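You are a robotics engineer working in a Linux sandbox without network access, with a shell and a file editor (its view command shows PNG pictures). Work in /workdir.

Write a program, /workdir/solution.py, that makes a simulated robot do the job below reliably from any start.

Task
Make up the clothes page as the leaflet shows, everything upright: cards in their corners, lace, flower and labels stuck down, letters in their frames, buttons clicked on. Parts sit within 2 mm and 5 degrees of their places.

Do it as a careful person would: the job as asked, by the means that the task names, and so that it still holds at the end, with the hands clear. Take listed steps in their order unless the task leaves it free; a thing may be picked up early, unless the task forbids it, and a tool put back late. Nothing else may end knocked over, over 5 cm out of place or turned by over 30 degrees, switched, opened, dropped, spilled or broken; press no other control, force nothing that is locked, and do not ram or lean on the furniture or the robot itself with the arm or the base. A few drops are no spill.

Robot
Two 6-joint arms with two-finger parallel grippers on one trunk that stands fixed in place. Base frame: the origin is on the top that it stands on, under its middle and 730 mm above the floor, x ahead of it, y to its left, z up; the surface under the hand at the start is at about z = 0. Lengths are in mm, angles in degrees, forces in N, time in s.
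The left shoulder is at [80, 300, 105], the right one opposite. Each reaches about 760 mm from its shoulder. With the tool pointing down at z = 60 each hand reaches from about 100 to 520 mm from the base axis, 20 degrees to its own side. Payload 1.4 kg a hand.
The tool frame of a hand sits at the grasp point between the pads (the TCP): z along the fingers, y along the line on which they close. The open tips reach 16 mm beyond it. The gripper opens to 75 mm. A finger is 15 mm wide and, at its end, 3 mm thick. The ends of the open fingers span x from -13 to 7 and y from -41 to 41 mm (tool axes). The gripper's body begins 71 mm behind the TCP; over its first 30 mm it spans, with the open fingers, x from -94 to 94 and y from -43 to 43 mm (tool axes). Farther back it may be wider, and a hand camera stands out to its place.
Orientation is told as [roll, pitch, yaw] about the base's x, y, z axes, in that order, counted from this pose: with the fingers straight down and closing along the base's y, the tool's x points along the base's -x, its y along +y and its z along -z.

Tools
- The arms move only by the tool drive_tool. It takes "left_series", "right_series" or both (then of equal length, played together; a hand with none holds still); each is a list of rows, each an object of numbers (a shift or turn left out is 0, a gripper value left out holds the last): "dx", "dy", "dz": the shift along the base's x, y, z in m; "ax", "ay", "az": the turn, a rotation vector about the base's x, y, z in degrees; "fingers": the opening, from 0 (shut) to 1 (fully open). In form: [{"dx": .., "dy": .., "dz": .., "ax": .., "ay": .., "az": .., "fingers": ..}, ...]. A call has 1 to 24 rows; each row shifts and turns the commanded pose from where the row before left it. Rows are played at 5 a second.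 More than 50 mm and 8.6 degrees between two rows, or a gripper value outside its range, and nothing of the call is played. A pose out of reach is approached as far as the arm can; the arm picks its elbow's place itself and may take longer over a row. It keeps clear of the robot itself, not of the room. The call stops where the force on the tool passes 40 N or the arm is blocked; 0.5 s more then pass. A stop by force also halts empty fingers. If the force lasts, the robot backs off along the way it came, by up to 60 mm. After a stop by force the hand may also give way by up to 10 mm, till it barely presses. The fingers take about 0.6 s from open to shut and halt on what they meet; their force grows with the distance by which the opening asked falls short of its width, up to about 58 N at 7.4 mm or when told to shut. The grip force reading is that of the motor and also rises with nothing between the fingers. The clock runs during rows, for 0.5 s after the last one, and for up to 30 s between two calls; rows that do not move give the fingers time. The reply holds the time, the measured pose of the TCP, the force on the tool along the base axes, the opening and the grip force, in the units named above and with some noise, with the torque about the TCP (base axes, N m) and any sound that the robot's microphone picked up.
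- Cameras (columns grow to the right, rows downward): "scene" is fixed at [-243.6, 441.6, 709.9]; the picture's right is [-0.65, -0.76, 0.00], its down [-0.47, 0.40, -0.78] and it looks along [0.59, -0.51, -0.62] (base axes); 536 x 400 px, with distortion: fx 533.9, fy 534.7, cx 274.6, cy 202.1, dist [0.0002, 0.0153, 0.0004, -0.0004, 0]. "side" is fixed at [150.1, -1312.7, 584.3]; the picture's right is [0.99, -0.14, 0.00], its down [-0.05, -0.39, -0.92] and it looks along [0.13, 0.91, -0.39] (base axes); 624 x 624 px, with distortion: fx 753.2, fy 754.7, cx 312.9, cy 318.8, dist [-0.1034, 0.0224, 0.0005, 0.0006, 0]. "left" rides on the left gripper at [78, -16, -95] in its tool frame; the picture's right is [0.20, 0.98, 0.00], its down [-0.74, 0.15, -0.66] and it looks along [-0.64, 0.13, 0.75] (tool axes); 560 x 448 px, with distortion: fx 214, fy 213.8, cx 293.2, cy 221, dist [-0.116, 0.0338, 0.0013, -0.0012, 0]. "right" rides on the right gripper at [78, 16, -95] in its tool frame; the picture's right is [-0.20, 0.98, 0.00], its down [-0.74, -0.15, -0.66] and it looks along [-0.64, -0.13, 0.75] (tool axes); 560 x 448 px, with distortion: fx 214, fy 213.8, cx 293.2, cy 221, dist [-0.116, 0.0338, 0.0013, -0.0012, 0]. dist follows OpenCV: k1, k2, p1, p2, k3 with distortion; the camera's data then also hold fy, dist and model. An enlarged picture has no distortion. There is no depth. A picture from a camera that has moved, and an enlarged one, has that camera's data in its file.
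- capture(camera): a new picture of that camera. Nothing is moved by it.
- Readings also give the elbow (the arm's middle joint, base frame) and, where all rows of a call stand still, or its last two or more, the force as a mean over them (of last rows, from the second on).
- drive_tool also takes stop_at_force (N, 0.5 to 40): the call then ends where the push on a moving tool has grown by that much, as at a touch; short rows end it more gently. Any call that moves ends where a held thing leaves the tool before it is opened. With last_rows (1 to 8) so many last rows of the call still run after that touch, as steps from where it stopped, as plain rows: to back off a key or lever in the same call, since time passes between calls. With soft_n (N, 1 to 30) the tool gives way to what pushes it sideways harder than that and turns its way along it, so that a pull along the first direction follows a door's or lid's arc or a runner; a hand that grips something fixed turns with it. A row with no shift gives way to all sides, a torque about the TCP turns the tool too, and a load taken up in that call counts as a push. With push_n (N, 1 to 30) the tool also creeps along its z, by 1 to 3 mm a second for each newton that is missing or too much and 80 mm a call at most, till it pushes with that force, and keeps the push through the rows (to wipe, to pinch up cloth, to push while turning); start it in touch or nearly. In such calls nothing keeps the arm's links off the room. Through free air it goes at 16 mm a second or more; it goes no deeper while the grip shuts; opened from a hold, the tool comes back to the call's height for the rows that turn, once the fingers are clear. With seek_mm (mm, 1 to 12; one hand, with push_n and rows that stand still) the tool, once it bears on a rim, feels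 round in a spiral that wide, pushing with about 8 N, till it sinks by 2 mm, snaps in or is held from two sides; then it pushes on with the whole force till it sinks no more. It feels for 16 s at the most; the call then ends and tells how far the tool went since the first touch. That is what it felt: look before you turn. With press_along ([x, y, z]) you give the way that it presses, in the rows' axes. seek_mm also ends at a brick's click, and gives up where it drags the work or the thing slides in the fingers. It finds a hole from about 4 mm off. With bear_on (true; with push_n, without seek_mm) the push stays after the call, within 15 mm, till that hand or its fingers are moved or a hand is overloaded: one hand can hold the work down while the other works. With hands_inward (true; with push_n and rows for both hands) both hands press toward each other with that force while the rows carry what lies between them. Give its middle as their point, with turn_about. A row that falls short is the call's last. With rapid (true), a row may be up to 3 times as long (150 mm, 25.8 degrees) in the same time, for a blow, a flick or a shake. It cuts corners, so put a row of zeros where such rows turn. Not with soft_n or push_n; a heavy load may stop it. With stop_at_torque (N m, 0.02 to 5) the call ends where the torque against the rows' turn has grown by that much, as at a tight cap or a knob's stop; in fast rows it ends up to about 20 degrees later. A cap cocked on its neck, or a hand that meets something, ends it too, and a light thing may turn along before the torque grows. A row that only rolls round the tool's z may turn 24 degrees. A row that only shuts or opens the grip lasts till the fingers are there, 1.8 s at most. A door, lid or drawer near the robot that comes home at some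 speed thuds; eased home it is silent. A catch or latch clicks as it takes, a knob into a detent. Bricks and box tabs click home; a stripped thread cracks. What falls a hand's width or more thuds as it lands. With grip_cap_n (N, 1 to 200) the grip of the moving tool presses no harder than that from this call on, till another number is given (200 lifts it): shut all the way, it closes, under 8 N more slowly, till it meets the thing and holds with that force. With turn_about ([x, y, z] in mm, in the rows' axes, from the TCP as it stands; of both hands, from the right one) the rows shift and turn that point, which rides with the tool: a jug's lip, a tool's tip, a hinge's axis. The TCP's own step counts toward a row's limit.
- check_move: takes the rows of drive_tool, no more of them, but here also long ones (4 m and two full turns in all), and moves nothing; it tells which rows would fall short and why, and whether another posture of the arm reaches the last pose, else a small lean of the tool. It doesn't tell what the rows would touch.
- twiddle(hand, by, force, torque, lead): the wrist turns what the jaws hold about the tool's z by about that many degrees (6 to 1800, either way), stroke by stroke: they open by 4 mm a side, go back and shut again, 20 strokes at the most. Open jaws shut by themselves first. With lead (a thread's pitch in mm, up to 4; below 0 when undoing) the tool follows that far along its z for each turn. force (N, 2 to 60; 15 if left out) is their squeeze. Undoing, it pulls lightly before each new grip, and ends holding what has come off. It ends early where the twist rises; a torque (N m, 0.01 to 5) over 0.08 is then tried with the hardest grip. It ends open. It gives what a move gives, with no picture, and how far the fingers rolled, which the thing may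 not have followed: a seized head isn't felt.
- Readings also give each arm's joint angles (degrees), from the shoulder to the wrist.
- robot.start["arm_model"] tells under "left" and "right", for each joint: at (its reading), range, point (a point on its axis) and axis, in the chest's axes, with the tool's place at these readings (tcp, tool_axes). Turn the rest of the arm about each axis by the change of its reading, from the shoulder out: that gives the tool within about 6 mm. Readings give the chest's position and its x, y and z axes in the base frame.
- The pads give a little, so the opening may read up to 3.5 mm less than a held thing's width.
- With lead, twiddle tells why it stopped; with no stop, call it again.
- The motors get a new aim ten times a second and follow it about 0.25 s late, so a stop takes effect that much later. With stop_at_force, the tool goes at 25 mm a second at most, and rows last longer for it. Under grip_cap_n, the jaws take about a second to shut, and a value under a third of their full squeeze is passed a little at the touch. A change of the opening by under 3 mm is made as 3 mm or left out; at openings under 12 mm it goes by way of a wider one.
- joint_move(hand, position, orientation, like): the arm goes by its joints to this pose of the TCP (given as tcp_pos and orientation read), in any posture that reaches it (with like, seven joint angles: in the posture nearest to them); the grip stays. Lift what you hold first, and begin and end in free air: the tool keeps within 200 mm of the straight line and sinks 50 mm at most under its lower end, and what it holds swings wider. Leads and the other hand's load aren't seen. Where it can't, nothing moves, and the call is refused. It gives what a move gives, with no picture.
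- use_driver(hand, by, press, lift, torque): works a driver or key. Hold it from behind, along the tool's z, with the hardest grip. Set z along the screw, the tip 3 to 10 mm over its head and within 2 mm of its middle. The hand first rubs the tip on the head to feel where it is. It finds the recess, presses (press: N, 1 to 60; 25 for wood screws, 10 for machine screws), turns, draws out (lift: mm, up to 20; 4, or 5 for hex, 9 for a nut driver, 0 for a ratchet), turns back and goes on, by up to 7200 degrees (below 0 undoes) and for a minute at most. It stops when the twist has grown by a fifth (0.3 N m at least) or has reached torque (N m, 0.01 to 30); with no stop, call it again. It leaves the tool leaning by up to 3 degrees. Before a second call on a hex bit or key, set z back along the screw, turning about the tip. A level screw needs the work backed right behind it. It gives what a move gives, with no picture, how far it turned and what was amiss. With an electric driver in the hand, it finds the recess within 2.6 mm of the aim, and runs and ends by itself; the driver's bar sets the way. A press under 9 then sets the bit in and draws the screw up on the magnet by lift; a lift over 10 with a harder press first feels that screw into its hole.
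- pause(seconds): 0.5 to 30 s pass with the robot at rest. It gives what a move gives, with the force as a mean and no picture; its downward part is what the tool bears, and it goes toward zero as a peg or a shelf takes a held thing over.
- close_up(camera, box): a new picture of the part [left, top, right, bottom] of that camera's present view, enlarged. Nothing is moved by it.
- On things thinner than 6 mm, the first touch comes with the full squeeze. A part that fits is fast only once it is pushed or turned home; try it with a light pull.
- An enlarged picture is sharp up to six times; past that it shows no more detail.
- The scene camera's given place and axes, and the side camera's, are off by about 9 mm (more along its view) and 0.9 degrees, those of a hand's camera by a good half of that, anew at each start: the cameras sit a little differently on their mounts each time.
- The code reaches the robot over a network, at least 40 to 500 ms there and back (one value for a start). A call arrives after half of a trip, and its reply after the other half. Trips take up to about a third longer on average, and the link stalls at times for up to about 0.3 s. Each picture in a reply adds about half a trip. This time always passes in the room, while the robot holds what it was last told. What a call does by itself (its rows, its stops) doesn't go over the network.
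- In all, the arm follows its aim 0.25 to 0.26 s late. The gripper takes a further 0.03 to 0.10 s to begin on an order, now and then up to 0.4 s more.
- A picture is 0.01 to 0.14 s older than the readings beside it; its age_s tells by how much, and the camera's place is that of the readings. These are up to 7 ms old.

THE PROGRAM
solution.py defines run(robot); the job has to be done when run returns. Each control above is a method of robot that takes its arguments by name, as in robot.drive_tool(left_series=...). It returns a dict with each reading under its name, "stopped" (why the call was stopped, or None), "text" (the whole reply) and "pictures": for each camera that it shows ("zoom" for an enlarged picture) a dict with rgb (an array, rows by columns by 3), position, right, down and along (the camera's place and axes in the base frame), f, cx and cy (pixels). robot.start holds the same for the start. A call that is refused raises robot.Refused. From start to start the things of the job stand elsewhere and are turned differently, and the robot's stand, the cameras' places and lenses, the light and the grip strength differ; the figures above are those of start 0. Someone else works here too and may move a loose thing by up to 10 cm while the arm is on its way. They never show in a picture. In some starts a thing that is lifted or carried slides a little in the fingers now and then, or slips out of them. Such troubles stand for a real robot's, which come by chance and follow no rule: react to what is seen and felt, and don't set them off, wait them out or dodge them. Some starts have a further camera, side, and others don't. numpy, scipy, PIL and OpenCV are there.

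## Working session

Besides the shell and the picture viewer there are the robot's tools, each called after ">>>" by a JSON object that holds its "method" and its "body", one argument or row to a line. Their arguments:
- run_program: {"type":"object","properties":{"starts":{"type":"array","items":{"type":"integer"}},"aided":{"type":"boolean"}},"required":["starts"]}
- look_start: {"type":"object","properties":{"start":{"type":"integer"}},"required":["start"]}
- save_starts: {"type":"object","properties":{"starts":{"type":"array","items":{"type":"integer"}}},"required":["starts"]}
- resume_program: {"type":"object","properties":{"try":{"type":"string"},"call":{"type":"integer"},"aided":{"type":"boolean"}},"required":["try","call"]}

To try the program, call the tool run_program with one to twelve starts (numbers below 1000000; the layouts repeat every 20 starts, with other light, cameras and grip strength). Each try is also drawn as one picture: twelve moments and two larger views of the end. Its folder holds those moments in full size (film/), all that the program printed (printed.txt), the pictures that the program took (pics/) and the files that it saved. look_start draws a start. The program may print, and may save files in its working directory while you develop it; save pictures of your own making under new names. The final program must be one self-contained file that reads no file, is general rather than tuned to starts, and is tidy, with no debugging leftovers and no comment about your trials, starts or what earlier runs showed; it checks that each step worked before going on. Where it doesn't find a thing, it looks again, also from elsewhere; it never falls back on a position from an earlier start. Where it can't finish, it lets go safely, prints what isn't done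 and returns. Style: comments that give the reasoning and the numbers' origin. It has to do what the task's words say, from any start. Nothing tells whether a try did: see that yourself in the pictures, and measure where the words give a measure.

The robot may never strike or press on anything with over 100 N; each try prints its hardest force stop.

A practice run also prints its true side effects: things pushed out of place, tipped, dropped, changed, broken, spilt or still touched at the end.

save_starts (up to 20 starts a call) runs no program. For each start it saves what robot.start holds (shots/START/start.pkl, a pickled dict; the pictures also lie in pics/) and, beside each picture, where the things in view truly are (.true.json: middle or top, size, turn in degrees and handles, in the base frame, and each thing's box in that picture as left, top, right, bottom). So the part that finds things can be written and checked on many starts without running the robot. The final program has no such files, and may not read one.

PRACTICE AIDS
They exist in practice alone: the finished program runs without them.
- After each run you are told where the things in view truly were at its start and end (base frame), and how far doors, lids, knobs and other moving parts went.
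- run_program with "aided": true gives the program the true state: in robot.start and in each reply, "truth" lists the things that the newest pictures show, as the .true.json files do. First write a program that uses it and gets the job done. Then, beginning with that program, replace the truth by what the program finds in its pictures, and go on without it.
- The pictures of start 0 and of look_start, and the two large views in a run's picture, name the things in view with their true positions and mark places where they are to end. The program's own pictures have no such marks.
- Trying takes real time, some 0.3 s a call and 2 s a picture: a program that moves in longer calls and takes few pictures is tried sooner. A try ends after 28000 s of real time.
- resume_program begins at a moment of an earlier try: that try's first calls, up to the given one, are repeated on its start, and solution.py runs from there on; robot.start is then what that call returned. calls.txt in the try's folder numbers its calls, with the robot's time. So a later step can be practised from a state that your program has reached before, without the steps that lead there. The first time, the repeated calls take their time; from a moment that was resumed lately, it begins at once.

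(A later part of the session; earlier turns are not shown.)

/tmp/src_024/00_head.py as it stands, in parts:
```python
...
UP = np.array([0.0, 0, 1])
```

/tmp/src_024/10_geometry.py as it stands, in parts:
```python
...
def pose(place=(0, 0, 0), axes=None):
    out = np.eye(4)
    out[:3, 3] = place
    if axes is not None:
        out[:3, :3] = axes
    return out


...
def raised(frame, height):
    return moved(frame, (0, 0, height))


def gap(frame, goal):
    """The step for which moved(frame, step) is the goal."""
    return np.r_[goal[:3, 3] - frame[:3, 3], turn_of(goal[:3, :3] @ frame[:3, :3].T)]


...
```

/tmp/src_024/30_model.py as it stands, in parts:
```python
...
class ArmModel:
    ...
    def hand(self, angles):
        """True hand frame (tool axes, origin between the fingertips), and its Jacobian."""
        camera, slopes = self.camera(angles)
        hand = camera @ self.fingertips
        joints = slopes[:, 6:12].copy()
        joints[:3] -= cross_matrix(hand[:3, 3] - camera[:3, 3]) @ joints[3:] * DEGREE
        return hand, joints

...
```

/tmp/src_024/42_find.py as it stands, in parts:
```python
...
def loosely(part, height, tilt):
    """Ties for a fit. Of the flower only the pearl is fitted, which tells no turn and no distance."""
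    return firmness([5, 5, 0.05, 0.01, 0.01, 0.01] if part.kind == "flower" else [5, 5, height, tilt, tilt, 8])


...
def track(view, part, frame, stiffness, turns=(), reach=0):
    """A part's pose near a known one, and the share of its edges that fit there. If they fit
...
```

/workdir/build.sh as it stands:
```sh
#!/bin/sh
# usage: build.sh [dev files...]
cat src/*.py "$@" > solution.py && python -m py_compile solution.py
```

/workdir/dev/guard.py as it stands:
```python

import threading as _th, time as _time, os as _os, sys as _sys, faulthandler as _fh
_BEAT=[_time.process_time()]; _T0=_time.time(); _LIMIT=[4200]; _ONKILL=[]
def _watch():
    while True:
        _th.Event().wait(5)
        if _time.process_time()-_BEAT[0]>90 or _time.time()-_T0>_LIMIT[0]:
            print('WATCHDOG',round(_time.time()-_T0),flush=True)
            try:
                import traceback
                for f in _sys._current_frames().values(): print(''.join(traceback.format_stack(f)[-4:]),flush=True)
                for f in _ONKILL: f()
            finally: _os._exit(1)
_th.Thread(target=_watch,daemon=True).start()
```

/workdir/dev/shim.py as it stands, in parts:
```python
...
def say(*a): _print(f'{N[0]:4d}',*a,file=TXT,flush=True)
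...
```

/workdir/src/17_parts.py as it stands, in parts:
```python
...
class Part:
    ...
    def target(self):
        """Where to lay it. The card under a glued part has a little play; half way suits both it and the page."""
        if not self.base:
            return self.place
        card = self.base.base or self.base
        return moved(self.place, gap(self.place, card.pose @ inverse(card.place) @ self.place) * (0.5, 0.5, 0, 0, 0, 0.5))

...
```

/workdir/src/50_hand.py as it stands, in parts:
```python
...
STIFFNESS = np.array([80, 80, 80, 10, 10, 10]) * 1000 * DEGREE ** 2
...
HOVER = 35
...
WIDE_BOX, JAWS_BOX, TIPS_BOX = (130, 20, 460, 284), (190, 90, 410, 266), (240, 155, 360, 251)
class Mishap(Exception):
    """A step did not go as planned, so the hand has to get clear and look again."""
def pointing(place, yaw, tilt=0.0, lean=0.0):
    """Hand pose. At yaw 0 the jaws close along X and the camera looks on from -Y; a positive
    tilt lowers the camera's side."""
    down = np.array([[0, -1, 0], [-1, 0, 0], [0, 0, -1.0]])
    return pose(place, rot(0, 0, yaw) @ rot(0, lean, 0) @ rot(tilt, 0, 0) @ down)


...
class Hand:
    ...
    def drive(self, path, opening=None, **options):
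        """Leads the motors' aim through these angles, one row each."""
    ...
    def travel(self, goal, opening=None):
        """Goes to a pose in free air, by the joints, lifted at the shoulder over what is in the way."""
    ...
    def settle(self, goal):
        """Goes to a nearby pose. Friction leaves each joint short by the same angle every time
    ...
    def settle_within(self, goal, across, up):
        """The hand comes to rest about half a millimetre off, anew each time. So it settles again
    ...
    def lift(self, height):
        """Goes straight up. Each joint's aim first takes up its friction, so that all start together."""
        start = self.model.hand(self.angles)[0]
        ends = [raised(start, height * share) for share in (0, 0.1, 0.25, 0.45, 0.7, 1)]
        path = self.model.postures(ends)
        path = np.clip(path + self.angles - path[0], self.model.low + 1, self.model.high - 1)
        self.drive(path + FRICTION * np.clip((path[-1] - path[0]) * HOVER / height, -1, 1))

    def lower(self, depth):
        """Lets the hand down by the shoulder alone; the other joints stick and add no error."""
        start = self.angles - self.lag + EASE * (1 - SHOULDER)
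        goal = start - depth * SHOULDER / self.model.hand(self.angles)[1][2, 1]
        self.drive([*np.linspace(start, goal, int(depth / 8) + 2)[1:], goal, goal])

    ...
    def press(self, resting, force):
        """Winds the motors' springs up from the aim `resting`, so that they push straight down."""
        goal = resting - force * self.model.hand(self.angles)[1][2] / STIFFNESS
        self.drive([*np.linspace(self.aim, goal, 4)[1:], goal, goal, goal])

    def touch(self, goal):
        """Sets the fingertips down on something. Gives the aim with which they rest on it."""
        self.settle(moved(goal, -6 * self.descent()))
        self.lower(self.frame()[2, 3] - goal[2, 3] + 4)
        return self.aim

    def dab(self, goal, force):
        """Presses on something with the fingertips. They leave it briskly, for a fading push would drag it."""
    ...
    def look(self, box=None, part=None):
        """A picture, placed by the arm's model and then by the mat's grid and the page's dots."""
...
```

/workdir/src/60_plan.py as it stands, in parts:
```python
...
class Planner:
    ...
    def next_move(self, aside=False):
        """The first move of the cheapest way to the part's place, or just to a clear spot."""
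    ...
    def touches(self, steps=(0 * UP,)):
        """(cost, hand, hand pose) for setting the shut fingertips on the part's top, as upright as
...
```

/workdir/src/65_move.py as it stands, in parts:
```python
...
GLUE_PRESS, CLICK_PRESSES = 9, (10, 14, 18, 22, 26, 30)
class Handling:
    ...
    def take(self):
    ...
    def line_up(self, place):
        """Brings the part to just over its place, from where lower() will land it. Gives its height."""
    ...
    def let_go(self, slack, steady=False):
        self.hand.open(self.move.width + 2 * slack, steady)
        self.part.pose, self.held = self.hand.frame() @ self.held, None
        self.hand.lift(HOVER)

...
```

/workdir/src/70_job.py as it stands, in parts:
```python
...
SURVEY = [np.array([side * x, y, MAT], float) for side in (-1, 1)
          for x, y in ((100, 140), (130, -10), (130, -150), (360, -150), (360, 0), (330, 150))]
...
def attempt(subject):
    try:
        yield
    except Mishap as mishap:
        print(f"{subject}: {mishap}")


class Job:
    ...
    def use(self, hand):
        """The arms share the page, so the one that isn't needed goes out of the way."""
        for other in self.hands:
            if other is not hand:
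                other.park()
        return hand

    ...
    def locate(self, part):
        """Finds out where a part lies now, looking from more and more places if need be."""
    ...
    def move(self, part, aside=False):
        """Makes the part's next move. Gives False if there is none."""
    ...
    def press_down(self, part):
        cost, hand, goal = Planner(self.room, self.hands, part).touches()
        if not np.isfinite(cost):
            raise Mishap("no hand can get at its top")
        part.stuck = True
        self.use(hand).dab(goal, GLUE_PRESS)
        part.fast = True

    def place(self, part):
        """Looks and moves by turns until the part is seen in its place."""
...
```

```bash
cd /workdir && cat > dev/exp26.py <<'E'

# dev: when does a label's glue hold?
import os
_S=int(os.path.basename(os.getcwd()).split('start')[1]); _lift=Hand.lift
def pull(s,p,ends,tag):
    s.locate(p); p.failed_grasps=[(h,w) for h in (0,1) for w in ((1,3) if ends else (0,2))]*5
    m=Planner(s.room,s.hands,p).next_move(); p.failed_grasps=[]; h=s.use(m.hand); H=Handling(p,m)
    Hand.lift=lambda s,d:_lift(s,5)
    try: H.take()
    finally: Hand.lift=_lift
    h.drive([h.aim]*3); h.look(WIDE_BOX); T=h.robot.last['truth']
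    _print(tag,p.name,'w',m.width,'card z',[t['centre'][2] for t in T if 'brands' in t['name']],'labels',[t['centre'][2] for t in T if 'label' in t['name'] and t['centre'][0]<320])
    h.lower(6); H.let_go(m.release)
def make_up(s):
    B=s.parts[3]; s.place(B)
    for k,p in enumerate((s.parts[6],s.parts[8],s.parts[7])):
        with attempt('x'):
            lays=1+(_S+k)%2; ends=(_S//2)%2==1 or k==2
            for _ in range(lays): s.locate(p); s.move(p)
            s.locate(p); s.press_down(p); pull(s,p,ends,f'lays{lays}')
            s.locate(B); s.locate(p); say('## CARD',gap(B.place,B.pose),gap(p.place,p.pose))
    raise Mishap('end')
Job.make_up=make_up; MAXCALLS[0]=520
SURVEY[:]=[SURVEY[k] for k in (4,5,7,10)]
E
./build.sh dev/guard.py dev/shim.py dev/exp26.py; ls dev; grep -h -i "lift\|pull\|label" runs/009_start0/printed.txt | head -12 | cut -c1-200
```

```text
base0.py
buttons.py
drops.py
e1.py
e2.py
e3.py
e4.py
e5.py
e6.py
e7.py
e8.py
ed.py
err0.pkl
exp16.py
exp17.py
exp18.py
exp19.py
exp21.py
exp24.py
exp25.py
exp26.py
faces.pkl
final.py
fl.py
forces.py
guard.py
lib.py
placed.py
plantest.py
probe.py
q.py
recdiff.py
recstat.py
rectest.py
settles.py
setup.py
shim.py
shim0.py
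slides.py
v10.pkl
vis0.py
why.py
z.py
{'clothing label', 'letter tile', 'outfit card', 'brands card', 'style card', 'lace trim', 'peach flower', 'floral card'} 0
lace w 19.0 14.0 19.0 [''] touch [-0.53 -1.29  0.05] | F 1.3 -0.1 pull -0.5 12.5 | F 10.0 0.4 pull -0.6 9.3
flower w 25.8 11.3 25.8 [''] touch [-0.78 -0.86  1.7 ] | F 2.0 1.2 pull -0.7 11.2 | F 8.7 -2.7 pull -0.5 5.6
grey w 39.1 22.1 39.1 [''] touch [-0.2  -1.89  0.68] | F 2.4 -0.1 pull -0.5 4.7 | F 6.0 -0.4 pull -0.6 2.1 | F 7.7 -0.8 pull -0.4 1.3 | F 12.2 -1.6 pull -0.5 3.5
red w 39.1 22.0 39.1 [''] touch [-1.09 -1.97 -0.55] | F 11.9 -2.7 pull -0.8 8.1
black w 39.1 22.0 39.1 [''] touch [-1.52  0.2   4.21] | F 15.8 1.1 pull -0.8 16.1
```

>>> {"method": "run_program", "body": {
  "starts": [68,69,70,71],
  "aided": true
}}

```text
start 68: the program ran to its end; ended at 544 s after 312 calls; force stops 0; side effects: none; picture: runs/026_start68/film.png
truly, at the start (base frame, mm): outfit card middle [453.0, 185.0, 28.0], turned -90.0 degrees; floral card middle [353.0, 310.0, 28.0], turned -90.0 degrees; style card middle [353.0, 185.0, 28.0], turned -90.0 degrees; brands card middle [453.0, 310.0, 28.0], turned -90.0 degrees; lace trim middle [258.0, 290.0, 27.0], turned -90.0 degrees; peach flower middle [258.0, 175.0, 33.0], turned -90.0 degrees; clothing label middle [338.0, -280.0, 28.0], turned -90.0 degrees; clothing label middle [338.0, -365.0, 28.0], turned -90.0 degrees; clothing label middle [338.0, -195.0, 28.0], turned -90.0 degrees; letter tile middle [332.0, -448.0, 6.0], turned -23.0 degrees; letter tile middle [491.0, -358.0, 24.0], turned 140.0 degrees; letter tile middle [506.0, -271.0, 24.0], turned -138.0 degrees; letter tile middle [478.0, -95.0, 24.0], turned 38.0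 degrees; letter tile middle [489.0, -400.0, 24.0], turned -154.0 degrees; letter tile middle [465.0, 7.0, 24.0], turned 174.0 degrees; letter tile middle [468.0, -250.0, 24.0], turned -94.0 degrees
truly, at the end (base frame, mm): outfit card middle [453.0, 185.0, 28.0], turned -90.0 degrees; floral card middle [353.0, 310.0, 28.0], turned -90.0 degrees; style card middle [353.0, 185.0, 28.0], turned -90.0 degrees; brands card middle [283.0, -49.0, 25.0], turned -90.0 degrees; lace trim middle [258.0, 290.0, 27.0], turned -90.0 degrees; peach flower middle [258.0, 175.0, 33.0], turned -90.0 degrees; clothing label middle [301.0, -41.0, 30.0], turned -90.0 degrees; clothing label middle [283.0, -40.0, 30.0], turned -90.0 degrees; clothing label middle [266.0, -42.0, 30.0], turned -89.0 degrees; letter tile middle [332.0, -448.0, 6.0], turned -23.0 degrees; letter tile middle [491.0, -358.0, 24.0], turned 140.0 degrees; letter tile middle [506.0, -271.0, 24.0], turned -138.0 degrees; letter tile middle [478.0, -95.0, 24.0], turned 38.0 degrees; letter tile middle [489.0, -400.0, 24.0], turned -154.0 degrees; letter tile middle [465.0, 7.0, 24.0], turned 174.0 degrees; letter tile middle [468.0, -250.0, 24.0], turned -94.0 degrees
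lays1 grey label w 13.0 card z [28.0] labels [34.0]
lays2 black label w 13.0 card z [25.0] labels [30.0, 34.0]
lays1 red label w 40.0 card z [27.0] labels [33.0, 33.0, 33.0]
Not done: outfit card, floral card, style card, lace, flower, grey label, red label, black label, letter C, letter L, letter O, letter T, letter H, letter E, letter S, button 1, button 2, button 3, button 4
calls 312 cpu 32 wall 441 MB 284

start 69: the program ran to its end; ended at 518 s after 307 calls; force stops 0; side effects: none; picture: runs/026_start69/film.png
truly, at the start (base frame, mm): outfit card middle [453.0, 85.0, 28.0], turned -90.0 degrees; floral card middle [353.0, 210.0, 28.0], turned -90.0 degrees; style card middle [353.0, 85.0, 28.0], turned -90.0 degrees; brands card middle [453.0, 210.0, 28.0], turned -90.0 degrees; lace trim middle [258.0, 190.0, 27.0], turned -90.0 degrees; peach flower middle [258.0, 75.0, 33.0], turned -90.0 degrees; clothing label middle [338.0, -380.0, 28.0], turned -90.0 degrees; clothing label middle [338.0, -465.0, 28.0], turned -90.0 degrees; clothing label middle [338.0, -295.0, 28.0], turned -90.0 degrees; letter tile middle [443.0, -535.0, 6.0], turned 88.0 degrees; letter tile middle [389.0, -488.0, 24.0], turned -131.0 degrees; letter tile middle [385.0, -392.0, 24.0], turned -41.0 degrees; letter tile middle [435.0, 21.0, 24.0], turned -144.0 degrees; letter tile middle [504.0, -454.0, 24.0], turned 31.0 degrees; letter tile middle [502.0, -74.0, 24.0], turned 115.0 degrees; letter tile middle [402.0, -352.0, 24.0], turned -116.0 degrees
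truly, at the end (base frame, mm): outfit card middle [453.0, 85.0, 28.0], turned -90.0 degrees; style card middle [353.0, 85.0, 28.0], turned -90.0 degrees; brands card middle [282.0, -149.0, 25.0], turned -90.0 degrees; lace trim middle [258.0, 190.0, 27.0], turned -90.0 degrees; peach flower middle [258.0, 75.0, 33.0], turned -90.0 degrees; clothing label middle [298.0, -141.0, 30.0], turned -90.0 degrees; clothing label middle [281.0, -141.0, 30.0], turned -90.0 degrees; clothing label middle [266.0, -140.0, 30.0], turned -90.0 degrees; letter tile middle [443.0, -535.0, 6.0], turned 88.0 degrees; letter tile middle [389.0, -488.0, 24.0], turned -131.0 degrees; letter tile middle [385.0, -392.0, 24.0], turned -41.0 degrees; letter tile middle [435.0, 21.0, 24.0], turned -144.0 degrees; letter tile middle [504.0, -454.0, 24.0], turned 31.0 degrees; letter tile middle [502.0, -74.0, 24.0], turned 115.0 degrees; letter tile middle [462.0, -382.0, 24.0], turned -122.0 degrees; snap button middle [213.0, -134.0, 23.0], turned -52.0 degrees
lays2 grey label w 13.0 card z [25.0] labels [34.0]
lays1 black label w 13.0 card z [31.0] labels [36.0, 36.0]
lays2 red label w 40.0 card z [25.0] labels [30.0, 34.0, 30.0]
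Not done: outfit card, floral card, style card, lace, flower, grey label, red label, black label, letter C, letter L, letter O, letter T, letter H, letter E, letter S, button 1, button 2, button 3, button 4
calls 307 cpu 33 wall 455 MB 286

start 70: the program ran to its end; ended at 445 s after 279 calls; force stops 0; side effects: none; picture: runs/026_start70/film.png
truly, at the start (base frame, mm): outfit card middle [453.0, 135.0, 28.0], turned -90.0 degrees; floral card middle [353.0, 260.0, 28.0], turned -90.0 degrees; style card middle [353.0, 135.0, 28.0], turned -90.0 degrees; brands card middle [453.0, 260.0, 28.0], turned -90.0 degrees; lace trim middle [258.0, 240.0, 27.0], turned -90.0 degrees; peach flower middle [258.0, 125.0, 33.0], turned -90.0 degrees; clothing label middle [338.0, -330.0, 28.0], turned -90.0 degrees; clothing label middle [338.0, -415.0, 28.0], turned -90.0 degrees; clothing label middle [338.0, -245.0, 28.0], turned -90.0 degrees; letter tile middle [375.0, -298.0, 24.0], turned 51.0 degrees; letter tile middle [525.0, -445.0, 9.0], turned 91.0 degrees; letter tile middle [540.0, -362.0, 6.0], turned -69.0 degrees; letter tile middle [493.0, -120.0, 24.0], turned -16.0 degrees; letter tile middle [458.0, -366.0, 24.0], turned -61.0 degrees; letter tile middle [481.0, -184.0, 24.0], turned 158.0 degrees; letter tile middle [494.0, -307.0, 24.0], turned 55.0 degrees
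truly, at the end (base frame, mm): outfit card middle [453.0, 135.0, 28.0], turned -90.0 degrees; floral card middle [353.0, 260.0, 28.0], turned -90.0 degrees; style card middle [353.0, 135.0, 28.0], turned -90.0 degrees; brands card middle [282.0, -98.0, 25.0], turned -90.0 degrees; lace trim middle [258.0, 240.0, 27.0], turned -90.0 degrees; peach flower middle [258.0, 125.0, 33.0], turned -90.0 degrees; clothing label middle [299.0, -90.0, 30.0], turned -90.0 degrees; clothing label middle [281.0, -91.0, 30.0], turned -91.0 degrees; clothing label middle [266.0, -90.0, 30.0], turned -90.0 degrees; letter tile middle [375.0, -298.0, 24.0], turned 51.0 degrees; letter tile middle [525.0, -445.0, 9.0], turned 91.0 degrees; letter tile middle [540.0, -362.0, 6.0], turned -69.0 degrees; letter tile middle [493.0, -120.0, 24.0], turned -16.0 degrees; letter tile middle [458.0, -366.0, 24.0], turned -61.0 degrees; letter tile middle [481.0, -184.0, 24.0], turned 158.0 degrees; letter tile middle [494.0, -307.0, 24.0], turned 55.0 degrees
lays1 grey label w 40.0 card z [25.0] labels [34.0]
lays2 black label w 40.0 card z [29.0] labels [34.0, 34.0]
lays1 red label w 40.0 card z [25.0] labels [30.0, 35.0, 30.0]
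Not done: outfit card, floral card, style card, lace, flower, grey label, red label, black label, letter C, letter L, letter O, letter T, letter H, letter E, letter S, button 1, button 2, button 3, button 4
calls 279 cpu 29 wall 395 MB 282

start 71: the program ran to its end; ended at 516 s after 311 calls; force stops 0; side effects: none; picture: runs/026_start71/film.png
truly, at the start (base frame, mm): outfit card middle [453.0, 135.0, 28.0], turned -90.0 degrees; floral card middle [353.0, 260.0, 28.0], turned -90.0 degrees; style card middle [353.0, 135.0, 28.0], turned -90.0 degrees; brands card middle [453.0, 260.0, 28.0], turned -90.0 degrees; lace trim middle [258.0, 240.0, 27.0], turned -90.0 degrees; peach flower middle [258.0, 125.0, 33.0], turned -90.0 degrees; clothing label middle [338.0, -330.0, 28.0], turned -90.0 degrees; clothing label middle [338.0, -415.0, 28.0], turned -90.0 degrees; clothing label middle [338.0, -245.0, 28.0], turned -90.0 degrees; letter tile middle [422.0, -352.0, 24.0], turned 103.0 degrees; letter tile middle [507.0, -423.0, 24.0], turned -46.0 degrees; letter tile middle [510.0, -361.0, 24.0], turned 82.0 degrees; letter tile middle [476.0, 27.0, 24.0], turned 14.0 degrees; letter tile middle [438.0, -445.0, 24.0], turned 31.0 degrees; letter tile middle [478.0, -195.0, 24.0], turned -9.0 degrees; letter tile middle [397.0, -455.0, 24.0], turned 51.0 degrees
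truly, at the end (base frame, mm): outfit card middle [453.0, 135.0, 28.0], turned -90.0 degrees; floral card middle [353.0, 260.0, 28.0], turned -90.0 degrees; style card middle [353.0, 135.0, 28.0], turned -90.0 degrees; brands card middle [282.0, -99.0, 25.0], turned -90.0 degrees; lace trim middle [258.0, 240.0, 27.0], turned -90.0 degrees; peach flower middle [258.0, 125.0, 33.0], turned -90.0 degrees; clothing label middle [298.0, -91.0, 30.0], turned -90.0 degrees; clothing label middle [281.0, -92.0, 30.0], turned -90.0 degrees; clothing label middle [265.0, -91.0, 30.0], turned -89.0 degrees; letter tile middle [422.0, -352.0, 24.0], turned 102.0 degrees; letter tile middle [507.0, -423.0, 24.0], turned -46.0 degrees; letter tile middle [510.0, -361.0, 24.0], turned 82.0 degrees; letter tile middle [476.0, 27.0, 24.0], turned 14.0 degrees; letter tile middle [438.0, -445.0, 24.0], turned 31.0 degrees; letter tile middle [478.0, -195.0, 24.0], turned -9.0 degrees; letter tile middle [397.0, -455.0, 24.0], turned 51.0 degrees
lays2 grey label w 40.0 card z [25.0] labels [34.0]
lays1 black label w 40.0 card z [25.0] labels [30.0, 34.0]
lays2 red label w 40.0 card z [25.0] labels [30.0, 35.0, 30.0]
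Not done: outfit card, floral card, style card, lace, flower, grey label, red label, black label, letter C, letter L, letter O, letter T, letter H, letter E, letter S, button 1, button 2, button 3, button 4
calls 311 cpu 33 wall 418 MB 284
```

```bash
cd /workdir; cat > dev/exp27.py <<'E'

# dev: when does a label's glue hold? sideways push
import os
_S=int(os.path.basename(os.getcwd()).split('start')[1]); _put=Handling.put
def nudge(s,p,tag):
    s.locate(p); h=s.use(s.hands[0]); B=p.base; g=pointing(p.pose[:3,3]+(26.5,0,-.5),0)
    h.travel(raised(g,HOVER),0); h.look(WIDE_BOX); h.settle(raised(g,12)); h.look(WIDE_BOX); h.settle_within(g,1,.8); rest=h.aim; out=[]; F,G=p.pose,B.pose
    for f in (0,1.5,2.5,4,6,9,13):
        goal=rest-f*h.model.hand(h.angles)[1][0]/STIFFNESS; h.drive([*np.linspace(h.aim,goal,9)[1:],goal,goal,goal])
        v=h.look(WIDE_BOX,p); F,sh=track(v,p,F,loosely(p,.1,.3),np.outer(range(-20,21,4),UP),14); G,_=track(v,B,G,loosely(B,.1,.3),np.zeros((1,3)),3)
        d=(F-p.pose-G+B.pose)[0,3]; out.append(f"{h.reply['right_mean force'][1]:.1f}:{d:.1f}")
        if abs(d)>2.5 or sh<.5: break
    h.drive([h.aim,rest,rest]); h.lift(HOVER); p.pose=F; _print(tag,*out)
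def put_old(s):
    h=s.hand; place=s.part.target(); h.travel(raised(place@s.move.grasp,HOVER)); h.lower(s.line_up(place)+4); r=h.aim; h.press(r,9); h.press(r,-2); s.let_go(s.move.release)
def make_up(s):
    global GLUE_PRESS
    B=s.parts[3]; s.place(B)
    for k,p in enumerate((s.parts[6],s.parts[8],s.parts[7])):
        with attempt('x'):
            V='none dab9 dab4 dab18 inhand slow9 twice9 long9'.split()[(_S+3*k)%8]; Handling.put=put_old if V=='inhand' else _put
            for _ in range(1+(V=='twice9')): s.locate(p); s.move(p)
            s.locate(p); _,h,g=Planner(s.room,s.hands,p).touches()
            if V in('slow9','long9'):
                s.use(h).travel(raised(g,HOVER),0); h.look(WIDE_BOX); r=h.touch(g); h.press(r,9); h.drive([h.aim]*(40 if V=='long9' else 5)); h.press(r,-2); h.lift(HOVER)
            elif V not in('none','inhand'): s.use(h).dab(g,{'dab4':3,'dab18':18}.get(V,9))
            nudge(s,p,V)
    for p in s.parts: p.done=True
    raise Mishap('end')
Job.make_up=make_up; MAXCALLS[0]=520
SURVEY[:]=[SURVEY[k] for k in (4,5,7,10)]
E
./build.sh dev/guard.py dev/shim.py dev/exp27.py
```

```text
(no output)
```

>>> {"method": "run_program", "body": {
  "starts": [64,65,66,67,68,69,70,71],
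  "aided": true
}}

```text
start 64: the program ran to its end; ended at 442 s after 269 calls; force stops 0; side effects: none; picture: runs/027_start64/film.png
truly, at the start (base frame, mm): outfit card middle [453.0, 135.0, 28.0], turned -90.0 degrees; floral card middle [353.0, 260.0, 28.0], turned -90.0 degrees; style card middle [353.0, 135.0, 28.0], turned -90.0 degrees; brands card middle [453.0, 260.0, 28.0], turned -90.0 degrees; lace trim middle [258.0, 240.0, 27.0], turned -90.0 degrees; peach flower middle [258.0, 125.0, 33.0], turned -90.0 degrees; clothing label middle [338.0, -330.0, 28.0], turned -90.0 degrees; clothing label middle [338.0, -415.0, 28.0], turned -90.0 degrees; clothing label middle [338.0, -245.0, 28.0], turned -90.0 degrees; letter tile middle [390.0, -440.0, 24.0], turned -88.0 degrees; letter tile middle [493.0, -295.0, 24.0], turned 120.0 degrees; letter tile middle [468.0, -446.0, 24.0], turned 12.0 degrees; letter tile middle [496.0, 25.0, 24.0], turned 121.0 degrees; letter tile middle [442.0, -412.0, 24.0], turned 74.0 degrees; letter tile middle [478.0, -191.0, 24.0], turned -75.0 degrees; letter tile middle [524.0, -368.0, 6.0], turned -90.0 degrees
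truly, at the end (base frame, mm): outfit card middle [453.0, 135.0, 28.0], turned -90.0 degrees; floral card middle [353.0, 260.0, 28.0], turned -90.0 degrees; style card middle [353.0, 135.0, 28.0], turned -90.0 degrees; brands card middle [283.0, -98.0, 25.0], turned -90.0 degrees; lace trim middle [258.0, 240.0, 27.0], turned -90.0 degrees; peach flower middle [258.0, 125.0, 33.0], turned -90.0 degrees; clothing label middle [300.0, -87.0, 30.0], turned -90.0 degrees; clothing label middle [284.0, -90.0, 30.0], turned -90.0 degrees; clothing label middle [267.0, -70.0, 30.0], turned -89.0 degrees; letter tile middle [390.0, -440.0, 24.0], turned -88.0 degrees; letter tile middle [493.0, -295.0, 24.0], turned 120.0 degrees; letter tile middle [468.0, -446.0, 24.0], turned 12.0 degrees; letter tile middle [496.0, 25.0, 24.0], turned 121.0 degrees; letter tile middle [442.0, -412.0, 24.0], turned 74.0 degrees; letter tile middle [478.0, -191.0, 24.0], turned -75.0 degrees; letter tile middle [524.0, -368.0, 6.0], turned -90.0 degrees
none 0.1:-0.1 0.1:-3.1
dab18 0.1:-0.8 -0.2:-0.9 -1.6:-0.8 -2.2:-0.9 -0.5:-1.5
twice9 0.1:-0.2 -1.0:-0.2 -1.9:-0.2 -2.9:-0.3 -4.6:-0.4 -7.3:-0.5 -11.1:-0.6
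The page is made up.
calls 269 cpu 28 wall 409 MB 283

start 65: the program ran to its end; ended at 469 s after 279 calls; force stops 0; side effects: none; picture: runs/027_start65/film.png
truly, at the start (base frame, mm): outfit card middle [453.0, 185.0, 28.0], turned -90.0 degrees; floral card middle [353.0, 310.0, 28.0], turned -90.0 degrees; style card middle [353.0, 185.0, 28.0], turned -90.0 degrees; brands card middle [453.0, 310.0, 28.0], turned -90.0 degrees; lace trim middle [258.0, 290.0, 27.0], turned -90.0 degrees; peach flower middle [258.0, 175.0, 33.0], turned -90.0 degrees; clothing label middle [338.0, -280.0, 28.0], turned -90.0 degrees; clothing label middle [338.0, -365.0, 28.0], turned -90.0 degrees; clothing label middle [338.0, -195.0, 28.0], turned -90.0 degrees; letter tile middle [505.0, -250.0, 24.0], turned 127.0 degrees; letter tile middle [488.0, -343.0, 24.0], turned -94.0 degrees; letter tile middle [411.0, -388.0, 24.0], turned 109.0 degrees; letter tile middle [369.0, -198.0, 24.0], turned -146.0 degrees; letter tile middle [437.0, -266.0, 24.0], turned -100.0 degrees; letter tile middle [408.0, -197.0, 24.0], turned -106.0 degrees; letter tile middle [451.0, -403.0, 24.0], turned -150.0 degrees
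truly, at the end (base frame, mm): outfit card middle [453.0, 185.0, 28.0], turned -90.0 degrees; floral card middle [353.0, 310.0, 28.0], turned -90.0 degrees; style card middle [353.0, 185.0, 28.0], turned -90.0 degrees; brands card middle [283.0, -48.0, 25.0], turned -90.0 degrees; lace trim middle [258.0, 290.0, 27.0], turned -90.0 degrees; peach flower middle [258.0, 175.0, 33.0], turned -90.0 degrees; clothing label middle [300.0, -40.0, 30.0], turned -91.0 degrees; clothing label middle [283.0, -39.0, 30.0], turned -90.0 degrees; clothing label middle [266.0, -40.0, 30.0], turned -90.0 degrees; letter tile middle [505.0, -250.0, 24.0], turned 127.0 degrees; letter tile middle [488.0, -343.0, 24.0], turned -94.0 degrees; letter tile middle [411.0, -388.0, 24.0], turned 109.0 degrees; letter tile middle [369.0, -198.0, 24.0], turned -146.0 degrees; letter tile middle [437.0, -266.0, 24.0], turned -100.0 degrees; letter tile middle [408.0, -197.0, 24.0], turned -106.0 degrees; letter tile middle [451.0, -403.0, 24.0], turned -150.0 degrees
dab9 -0.1:-0.6 -0.8:-0.6 -1.2:-0.6 -2.5:-0.7 -4.3:-0.7 -7.9:-0.8 -11.3:-0.9
inhand 0.1:-0.8 -1.5:-0.9 -1.6:-0.9 -2.3:-0.9 -4.9:-0.9 -7.2:-1.0 -10.7:-1.1
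long9 0.0:-0.1 -1.1:-0.0 -1.2:-0.0 -3.0:-0.1 -5.3:-0.1 -7.5:-0.1 -10.7:-0.1
The page is made up.
calls 279 cpu 29 wall 485 MB 284

start 66: the program ran to its end; ended at 449 s after 268 calls; force stops 0; side effects: none; picture: runs/027_start66/film.png
truly, at the start (base frame, mm): outfit card middle [453.0, 135.0, 28.0], turned -90.0 degrees; floral card middle [353.0, 260.0, 28.0], turned -90.0 degrees; style card middle [353.0, 135.0, 28.0], turned -90.0 degrees; brands card middle [453.0, 260.0, 28.0], turned -90.0 degrees; lace trim middle [258.0, 240.0, 27.0], turned -90.0 degrees; peach flower middle [258.0, 125.0, 33.0], turned -90.0 degrees; clothing label middle [338.0, -330.0, 28.0], turned -90.0 degrees; clothing label middle [338.0, -415.0, 28.0], turned -90.0 degrees; clothing label middle [338.0, -245.0, 28.0], turned -90.0 degrees; letter tile middle [451.0, -526.0, 6.0], turned -159.0 degrees; letter tile middle [429.0, -396.0, 24.0], turned 146.0 degrees; letter tile middle [484.0, -473.0, 10.0], turned 119.0 degrees; letter tile middle [484.0, 48.0, 24.0], turned -136.0 degrees; letter tile middle [478.0, -381.0, 24.0], turned 32.0 degrees; letter tile middle [494.0, -189.0, 24.0], turned 109.0 degrees; letter tile middle [402.0, -350.0, 24.0], turned -18.0 degrees
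truly, at the end (base frame, mm): outfit card middle [453.0, 135.0, 28.0], turned -90.0 degrees; floral card middle [353.0, 260.0, 28.0], turned -90.0 degrees; style card middle [353.0, 135.0, 28.0], turned -90.0 degrees; brands card middle [283.0, -98.0, 25.0], turned -90.0 degrees; lace trim middle [258.0, 240.0, 27.0], turned -90.0 degrees; peach flower middle [258.0, 125.0, 33.0], turned -90.0 degrees; clothing label middle [302.0, -89.0, 30.0], turned -91.0 degrees; clothing label middle [283.0, -86.0, 30.0], turned -90.0 degrees; clothing label middle [267.0, -90.0, 30.0], turned -90.0 degrees; letter tile middle [451.0, -526.0, 6.0], turned -159.0 degrees; letter tile middle [429.0, -396.0, 24.0], turned 145.0 degrees; letter tile middle [484.0, -473.0, 10.0], turned 119.0 degrees; letter tile middle [484.0, 48.0, 24.0], turned -136.0 degrees; letter tile middle [478.0, -381.0, 24.0], turned 32.0 degrees; letter tile middle [494.0, -189.0, 24.0], turned 109.0 degrees; letter tile middle [402.0, -350.0, 24.0], turned -18.0 degrees
dab4 0.1:0.3 -0.9:0.3 -0.7:0.3 -2.7:0.2 -4.2:0.2 -7.3:0.1 -11.2:0.1
slow9 0.3:0.1 -0.6:0.0 -1.8:0.0 -2.7:-0.0 -4.7:-0.1 -7.8:-0.1 -11.1:-0.3
none 0.1:0.2 0.2:-3.7
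The page is made up.
calls 268 cpu 30 wall 429 MB 285

start 67: the program ran to its end; ended at 488 s after 287 calls; force stops 0; side effects: none; picture: runs/027_start67/film.png
truly, at the start (base frame, mm): outfit card middle [453.0, 135.0, 28.0], turned -90.0 degrees; floral card middle [353.0, 260.0, 28.0], turned -90.0 degrees; style card middle [353.0, 135.0, 28.0], turned -90.0 degrees; brands card middle [453.0, 260.0, 28.0], turned -90.0 degrees; lace trim middle [258.0, 240.0, 27.0], turned -90.0 degrees; peach flower middle [258.0, 125.0, 33.0], turned -90.0 degrees; clothing label middle [338.0, -330.0, 28.0], turned -90.0 degrees; clothing label middle [338.0, -415.0, 28.0], turned -90.0 degrees; clothing label middle [338.0, -245.0, 28.0], turned -90.0 degrees; letter tile middle [478.0, -438.0, 24.0], turned 111.0 degrees; letter tile middle [433.0, -477.0, 6.0], turned -65.0 degrees; letter tile middle [472.0, -360.0, 24.0], turned -33.0 degrees; letter tile middle [494.0, -124.0, 24.0], turned 22.0 degrees; letter tile middle [524.0, -394.0, 9.0], turned -47.0 degrees; letter tile middle [463.0, -50.0, 24.0], turned -77.0 degrees; letter tile middle [496.0, -313.0, 24.0], turned 76.0 degrees
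truly, at the end (base frame, mm): outfit card middle [453.0, 135.0, 28.0], turned -90.0 degrees; style card middle [353.0, 135.0, 28.0], turned -90.0 degrees; brands card middle [283.0, -98.0, 25.0], turned -90.0 degrees; lace trim middle [258.0, 240.0, 27.0], turned -90.0 degrees; peach flower middle [258.0, 125.0, 33.0], turned -90.0 degrees; clothing label middle [300.0, -90.0, 30.0], turned -90.0 degrees; clothing label middle [282.0, -90.0, 30.0], turned -90.0 degrees; clothing label middle [267.0, -90.0, 30.0], turned -90.0 degrees; letter tile middle [478.0, -438.0, 24.0], turned 111.0 degrees; letter tile middle [433.0, -477.0, 6.0], turned -65.0 degrees; letter tile middle [472.0, -360.0, 24.0], turned -33.0 degrees; letter tile middle [494.0, -124.0, 24.0], turned 22.0 degrees; letter tile middle [524.0, -394.0, 9.0], turned -47.0 degrees; letter tile middle [463.0, -50.0, 24.0], turned -77.0 degrees; letter tile middle [496.0, -313.0, 24.0], turned 76.0 degrees; snap button middle [221.0, -210.0, 23.0], turned -68.0 degrees
dab18 0.1:-0.3 -0.5:-0.3 -1.3:-0.3 -2.6:-0.4 -4.3:-0.5 -7.6:-0.6 -11.8:-0.7
twice9 0.2:-0.3 -0.5:-0.4 -1.6:-0.4 -2.9:-0.4 -4.8:-0.5 -7.8:-0.6 -10.8:-0.7
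dab9 0.3:-0.1 -0.9:-0.0 -1.0:-0.0 -1.6:-0.1 -5.0:-0.1 -7.3:-0.2 -11.1:-0.3
The page is made up.
calls 287 cpu 28 wall 490 MB 284

start 68: the program ran to its end; ended at 490 s after 291 calls; force stops 0; side effects: none; picture: runs/027_start68/film.png
truly, at the start (base frame, mm): outfit card middle [453.0, 185.0, 28.0], turned -90.0 degrees; floral card middle [353.0, 310.0, 28.0], turned -90.0 degrees; style card middle [353.0, 185.0, 28.0], turned -90.0 degrees; brands card middle [453.0, 310.0, 28.0], turned -90.0 degrees; lace trim middle [258.0, 290.0, 27.0], turned -90.0 degrees; peach flower middle [258.0, 175.0, 33.0], turned -90.0 degrees; clothing label middle [338.0, -280.0, 28.0], turned -90.0 degrees; clothing label middle [338.0, -365.0, 28.0], turned -90.0 degrees; clothing label middle [338.0, -195.0, 28.0], turned -90.0 degrees; letter tile middle [332.0, -448.0, 6.0], turned -23.0 degrees; letter tile middle [491.0, -358.0, 24.0], turned 140.0 degrees; letter tile middle [506.0, -271.0, 24.0], turned -138.0 degrees; letter tile middle [478.0, -95.0, 24.0], turned 38.0 degrees; letter tile middle [489.0, -400.0, 24.0], turned -154.0 degrees; letter tile middle [465.0, 7.0, 24.0], turned 174.0 degrees; letter tile middle [468.0, -250.0, 24.0], turned -94.0 degrees
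truly, at the end (base frame, mm): outfit card middle [453.0, 185.0, 28.0], turned -90.0 degrees; floral card middle [353.0, 310.0, 28.0], turned -90.0 degrees; style card middle [353.0, 185.0, 28.0], turned -90.0 degrees; brands card middle [284.0, -48.0, 25.0], turned -90.0 degrees; lace trim middle [258.0, 290.0, 27.0], turned -90.0 degrees; peach flower middle [258.0, 175.0, 33.0], turned -90.0 degrees; clothing label middle [301.0, -39.0, 30.0], turned -90.0 degrees; clothing label middle [284.0, -39.0, 30.0], turned -90.0 degrees; clothing label middle [266.0, -39.0, 30.0], turned -90.0 degrees; letter tile middle [332.0, -448.0, 6.0], turned -23.0 degrees; letter tile middle [491.0, -358.0, 24.0], turned 140.0 degrees; letter tile middle [506.0, -271.0, 24.0], turned -138.0 degrees; letter tile middle [478.0, -95.0, 24.0], turned 38.0 degrees; letter tile middle [489.0, -400.0, 24.0], turned -154.0 degrees; letter tile middle [465.0, 7.0, 24.0], turned 174.0 degrees; letter tile middle [468.0, -250.0, 24.0], turned -94.0 degrees
inhand 0.2:0.0 -1.0:0.0 -1.5:0.0 -2.5:-0.0 -4.4:-0.1 -6.9:-0.1 -11.3:-0.2
long9 0.1:0.2 -0.5:0.1 -1.6:0.2 -2.5:0.1 -4.9:0.1 -7.0:0.0 -10.5:-0.1
dab4 0.3:0.3 -0.3:0.3 -1.2:0.3 -2.7:0.2 -5.1:0.2 -7.0:0.2 -11.4:0.1
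The page is made up.
calls 291 cpu 30 wall 500 MB 285

start 69: the program ran to its end; ended at 445 s after 259 calls; force stops 0; side effects: none; picture: runs/027_start69/film.png
truly, at the start (base frame, mm): outfit card middle [453.0, 85.0, 28.0], turned -90.0 degrees; floral card middle [353.0, 210.0, 28.0], turned -90.0 degrees; style card middle [353.0, 85.0, 28.0], turned -90.0 degrees; brands card middle [453.0, 210.0, 28.0], turned -90.0 degrees; lace trim middle [258.0, 190.0, 27.0], turned -90.0 degrees; peach flower middle [258.0, 75.0, 33.0], turned -90.0 degrees; clothing label middle [338.0, -380.0, 28.0], turned -90.0 degrees; clothing label middle [338.0, -465.0, 28.0], turned -90.0 degrees; clothing label middle [338.0, -295.0, 28.0], turned -90.0 degrees; letter tile middle [443.0, -535.0, 6.0], turned 88.0 degrees; letter tile middle [389.0, -488.0, 24.0], turned -131.0 degrees; letter tile middle [385.0, -392.0, 24.0], turned -41.0 degrees; letter tile middle [435.0, 21.0, 24.0], turned -144.0 degrees; letter tile middle [504.0, -454.0, 24.0], turned 31.0 degrees; letter tile middle [502.0, -74.0, 24.0], turned 115.0 degrees; letter tile middle [402.0, -352.0, 24.0], turned -116.0 degrees
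truly, at the end (base frame, mm): outfit card middle [453.0, 85.0, 28.0], turned -90.0 degrees; style card middle [353.0, 85.0, 28.0], turned -90.0 degrees; brands card middle [283.0, -148.0, 25.0], turned -90.0 degrees; lace trim middle [258.0, 190.0, 27.0], turned -90.0 degrees; peach flower middle [258.0, 75.0, 33.0], turned -90.0 degrees; clothing label middle [300.0, -139.0, 30.0], turned -91.0 degrees; clothing label middle [283.0, -140.0, 30.0], turned -90.0 degrees; clothing label middle [266.0, -136.0, 30.0], turned -90.0 degrees; letter tile middle [443.0, -535.0, 6.0], turned 88.0 degrees; letter tile middle [389.0, -488.0, 24.0], turned -131.0 degrees; letter tile middle [385.0, -392.0, 24.0], turned -42.0 degrees; letter tile middle [435.0, 21.0, 24.0], turned -144.0 degrees; letter tile middle [504.0, -454.0, 24.0], turned 31.0 degrees; letter tile middle [502.0, -74.0, 24.0], turned 115.0 degrees; letter tile middle [402.0, -352.0, 24.0], turned -117.0 degrees; snap button middle [213.0, -134.0, 23.0], turned -52.0 degrees
slow9 -0.0:-0.1 -0.1:-0.2 -0.7:-0.1 -2.6:-0.2 -3.7:-0.2 -6.9:-0.3 -10.7:-0.4
none 0.3:1.0 -0.4:-0.6 -0.1:-4.2
dab18 0.0:0.2 -0.8:0.2 -1.5:0.1 -2.6:0.1 -3.9:0.1 -7.7:0.0 -11.0:-0.1
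The page is made up.
calls 259 cpu 28 wall 427 MB 287

start 70: the program ran to its end; ended at 444 s after 280 calls; force stops 0; side effects: none; picture: runs/027_start70/film.png
truly, at the start (base frame, mm): outfit card middle [453.0, 135.0, 28.0], turned -90.0 degrees; floral card middle [353.0, 260.0, 28.0], turned -90.0 degrees; style card middle [353.0, 135.0, 28.0], turned -90.0 degrees; brands card middle [453.0, 260.0, 28.0], turned -90.0 degrees; lace trim middle [258.0, 240.0, 27.0], turned -90.0 degrees; peach flower middle [258.0, 125.0, 33.0], turned -90.0 degrees; clothing label middle [338.0, -330.0, 28.0], turned -90.0 degrees; clothing label middle [338.0, -415.0, 28.0], turned -90.0 degrees; clothing label middle [338.0, -245.0, 28.0], turned -90.0 degrees; letter tile middle [375.0, -298.0, 24.0], turned 51.0 degrees; letter tile middle [525.0, -445.0, 9.0], turned 91.0 degrees; letter tile middle [540.0, -362.0, 6.0], turned -69.0 degrees; letter tile middle [493.0, -120.0, 24.0], turned -16.0 degrees; letter tile middle [458.0, -366.0, 24.0], turned -61.0 degrees; letter tile middle [481.0, -184.0, 24.0], turned 158.0 degrees; letter tile middle [494.0, -307.0, 24.0], turned 55.0 degrees
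truly, at the end (base frame, mm): outfit card middle [453.0, 135.0, 28.0], turned -90.0 degrees; floral card middle [353.0, 260.0, 28.0], turned -90.0 degrees; style card middle [353.0, 135.0, 28.0], turned -90.0 degrees; brands card middle [283.0, -98.0, 25.0], turned -90.0 degrees; lace trim middle [258.0, 240.0, 27.0], turned -90.0 degrees; peach flower middle [258.0, 125.0, 33.0], turned -90.0 degrees; clothing label middle [301.0, -89.0, 30.0], turned -90.0 degrees; clothing label middle [283.0, -90.0, 30.0], turned -90.0 degrees; clothing label middle [267.0, -89.0, 30.0], turned -90.0 degrees; letter tile middle [375.0, -298.0, 24.0], turned 51.0 degrees; letter tile middle [525.0, -445.0, 9.0], turned 91.0 degrees; letter tile middle [540.0, -362.0, 6.0], turned -69.0 degrees; letter tile middle [493.0, -120.0, 24.0], turned -16.0 degrees; letter tile middle [458.0, -366.0, 24.0], turned -61.0 degrees; letter tile middle [481.0, -184.0, 24.0], turned 158.0 degrees; letter tile middle [494.0, -307.0, 24.0], turned 55.0 degrees
twice9 0.2:0.1 -0.5:0.1 -1.0:0.1 -2.5:0.0 -4.3:-0.0 -7.1:-0.1 -10.9:-0.2
dab9 0.1:-0.0 -0.6:-0.0 -1.4:0.0 -2.2:-0.0 -4.2:-0.1 -7.5:-0.2 -10.8:-0.3
inhand 0.3:0.4 -0.6:0.4 -1.6:0.4 -2.5:0.4 -5.3:0.4 -7.3:0.3 -12.0:0.2
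The page is made up.
calls 280 cpu 30 wall 450 MB 288

start 71: the program ran to its end; ended at 499 s after 276 calls; force stops 0; side effects: none; picture: runs/027_start71/film.png
truly, at the start (base frame, mm): outfit card middle [453.0, 135.0, 28.0], turned -90.0 degrees; floral card middle [353.0, 260.0, 28.0], turned -90.0 degrees; style card middle [353.0, 135.0, 28.0], turned -90.0 degrees; brands card middle [453.0, 260.0, 28.0], turned -90.0 degrees; lace trim middle [258.0, 240.0, 27.0], turned -90.0 degrees; peach flower middle [258.0, 125.0, 33.0], turned -90.0 degrees; clothing label middle [338.0, -330.0, 28.0], turned -90.0 degrees; clothing label middle [338.0, -415.0, 28.0], turned -90.0 degrees; clothing label middle [338.0, -245.0, 28.0], turned -90.0 degrees; letter tile middle [422.0, -352.0, 24.0], turned 103.0 degrees; letter tile middle [507.0, -423.0, 24.0], turned -46.0 degrees; letter tile middle [510.0, -361.0, 24.0], turned 82.0 degrees; letter tile middle [476.0, 27.0, 24.0], turned 14.0 degrees; letter tile middle [438.0, -445.0, 24.0], turned 31.0 degrees; letter tile middle [478.0, -195.0, 24.0], turned -9.0 degrees; letter tile middle [397.0, -455.0, 24.0], turned 51.0 degrees
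truly, at the end (base frame, mm): outfit card middle [453.0, 135.0, 28.0], turned -90.0 degrees; floral card middle [353.0, 260.0, 28.0], turned -90.0 degrees; style card middle [353.0, 135.0, 28.0], turned -90.0 degrees; brands card middle [284.0, -98.0, 25.0], turned -90.0 degrees; lace trim middle [258.0, 240.0, 27.0], turned -90.0 degrees; peach flower middle [258.0, 125.0, 33.0], turned -90.0 degrees; clothing label middle [302.0, -90.0, 30.0], turned -90.0 degrees; clothing label middle [283.0, -89.0, 30.0], turned -90.0 degrees; clothing label middle [266.0, -89.0, 30.0], turned -91.0 degrees; letter tile middle [422.0, -352.0, 24.0], turned 102.0 degrees; letter tile middle [507.0, -423.0, 24.0], turned -46.0 degrees; letter tile middle [510.0, -361.0, 24.0], turned 82.0 degrees; letter tile middle [476.0, 27.0, 24.0], turned 14.0 degrees; letter tile middle [438.0, -445.0, 24.0], turned 31.0 degrees; letter tile middle [478.0, -195.0, 24.0], turned -9.0 degrees; letter tile middle [397.0, -455.0, 24.0], turned 51.0 degrees
long9 0.1:-0.2 -1.0:-0.2 -1.4:-0.2 -2.8:-0.2 -4.3:-0.2 -7.8:-0.3 -11.1:-0.4
dab4 0.1:-0.3 -0.5:-0.2 -1.4:-0.2 -3.1:-0.2 -5.2:-0.2 -7.3:-0.3 -11.3:-0.4
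slow9 0.1:-0.1 -0.9:0.0 -1.2:0.0 -3.2:0.0 -4.5:-0.0 -7.8:-0.1 -11.3:-0.1
The page is made up.
calls 276 cpu 28 wall 520 MB 284
```

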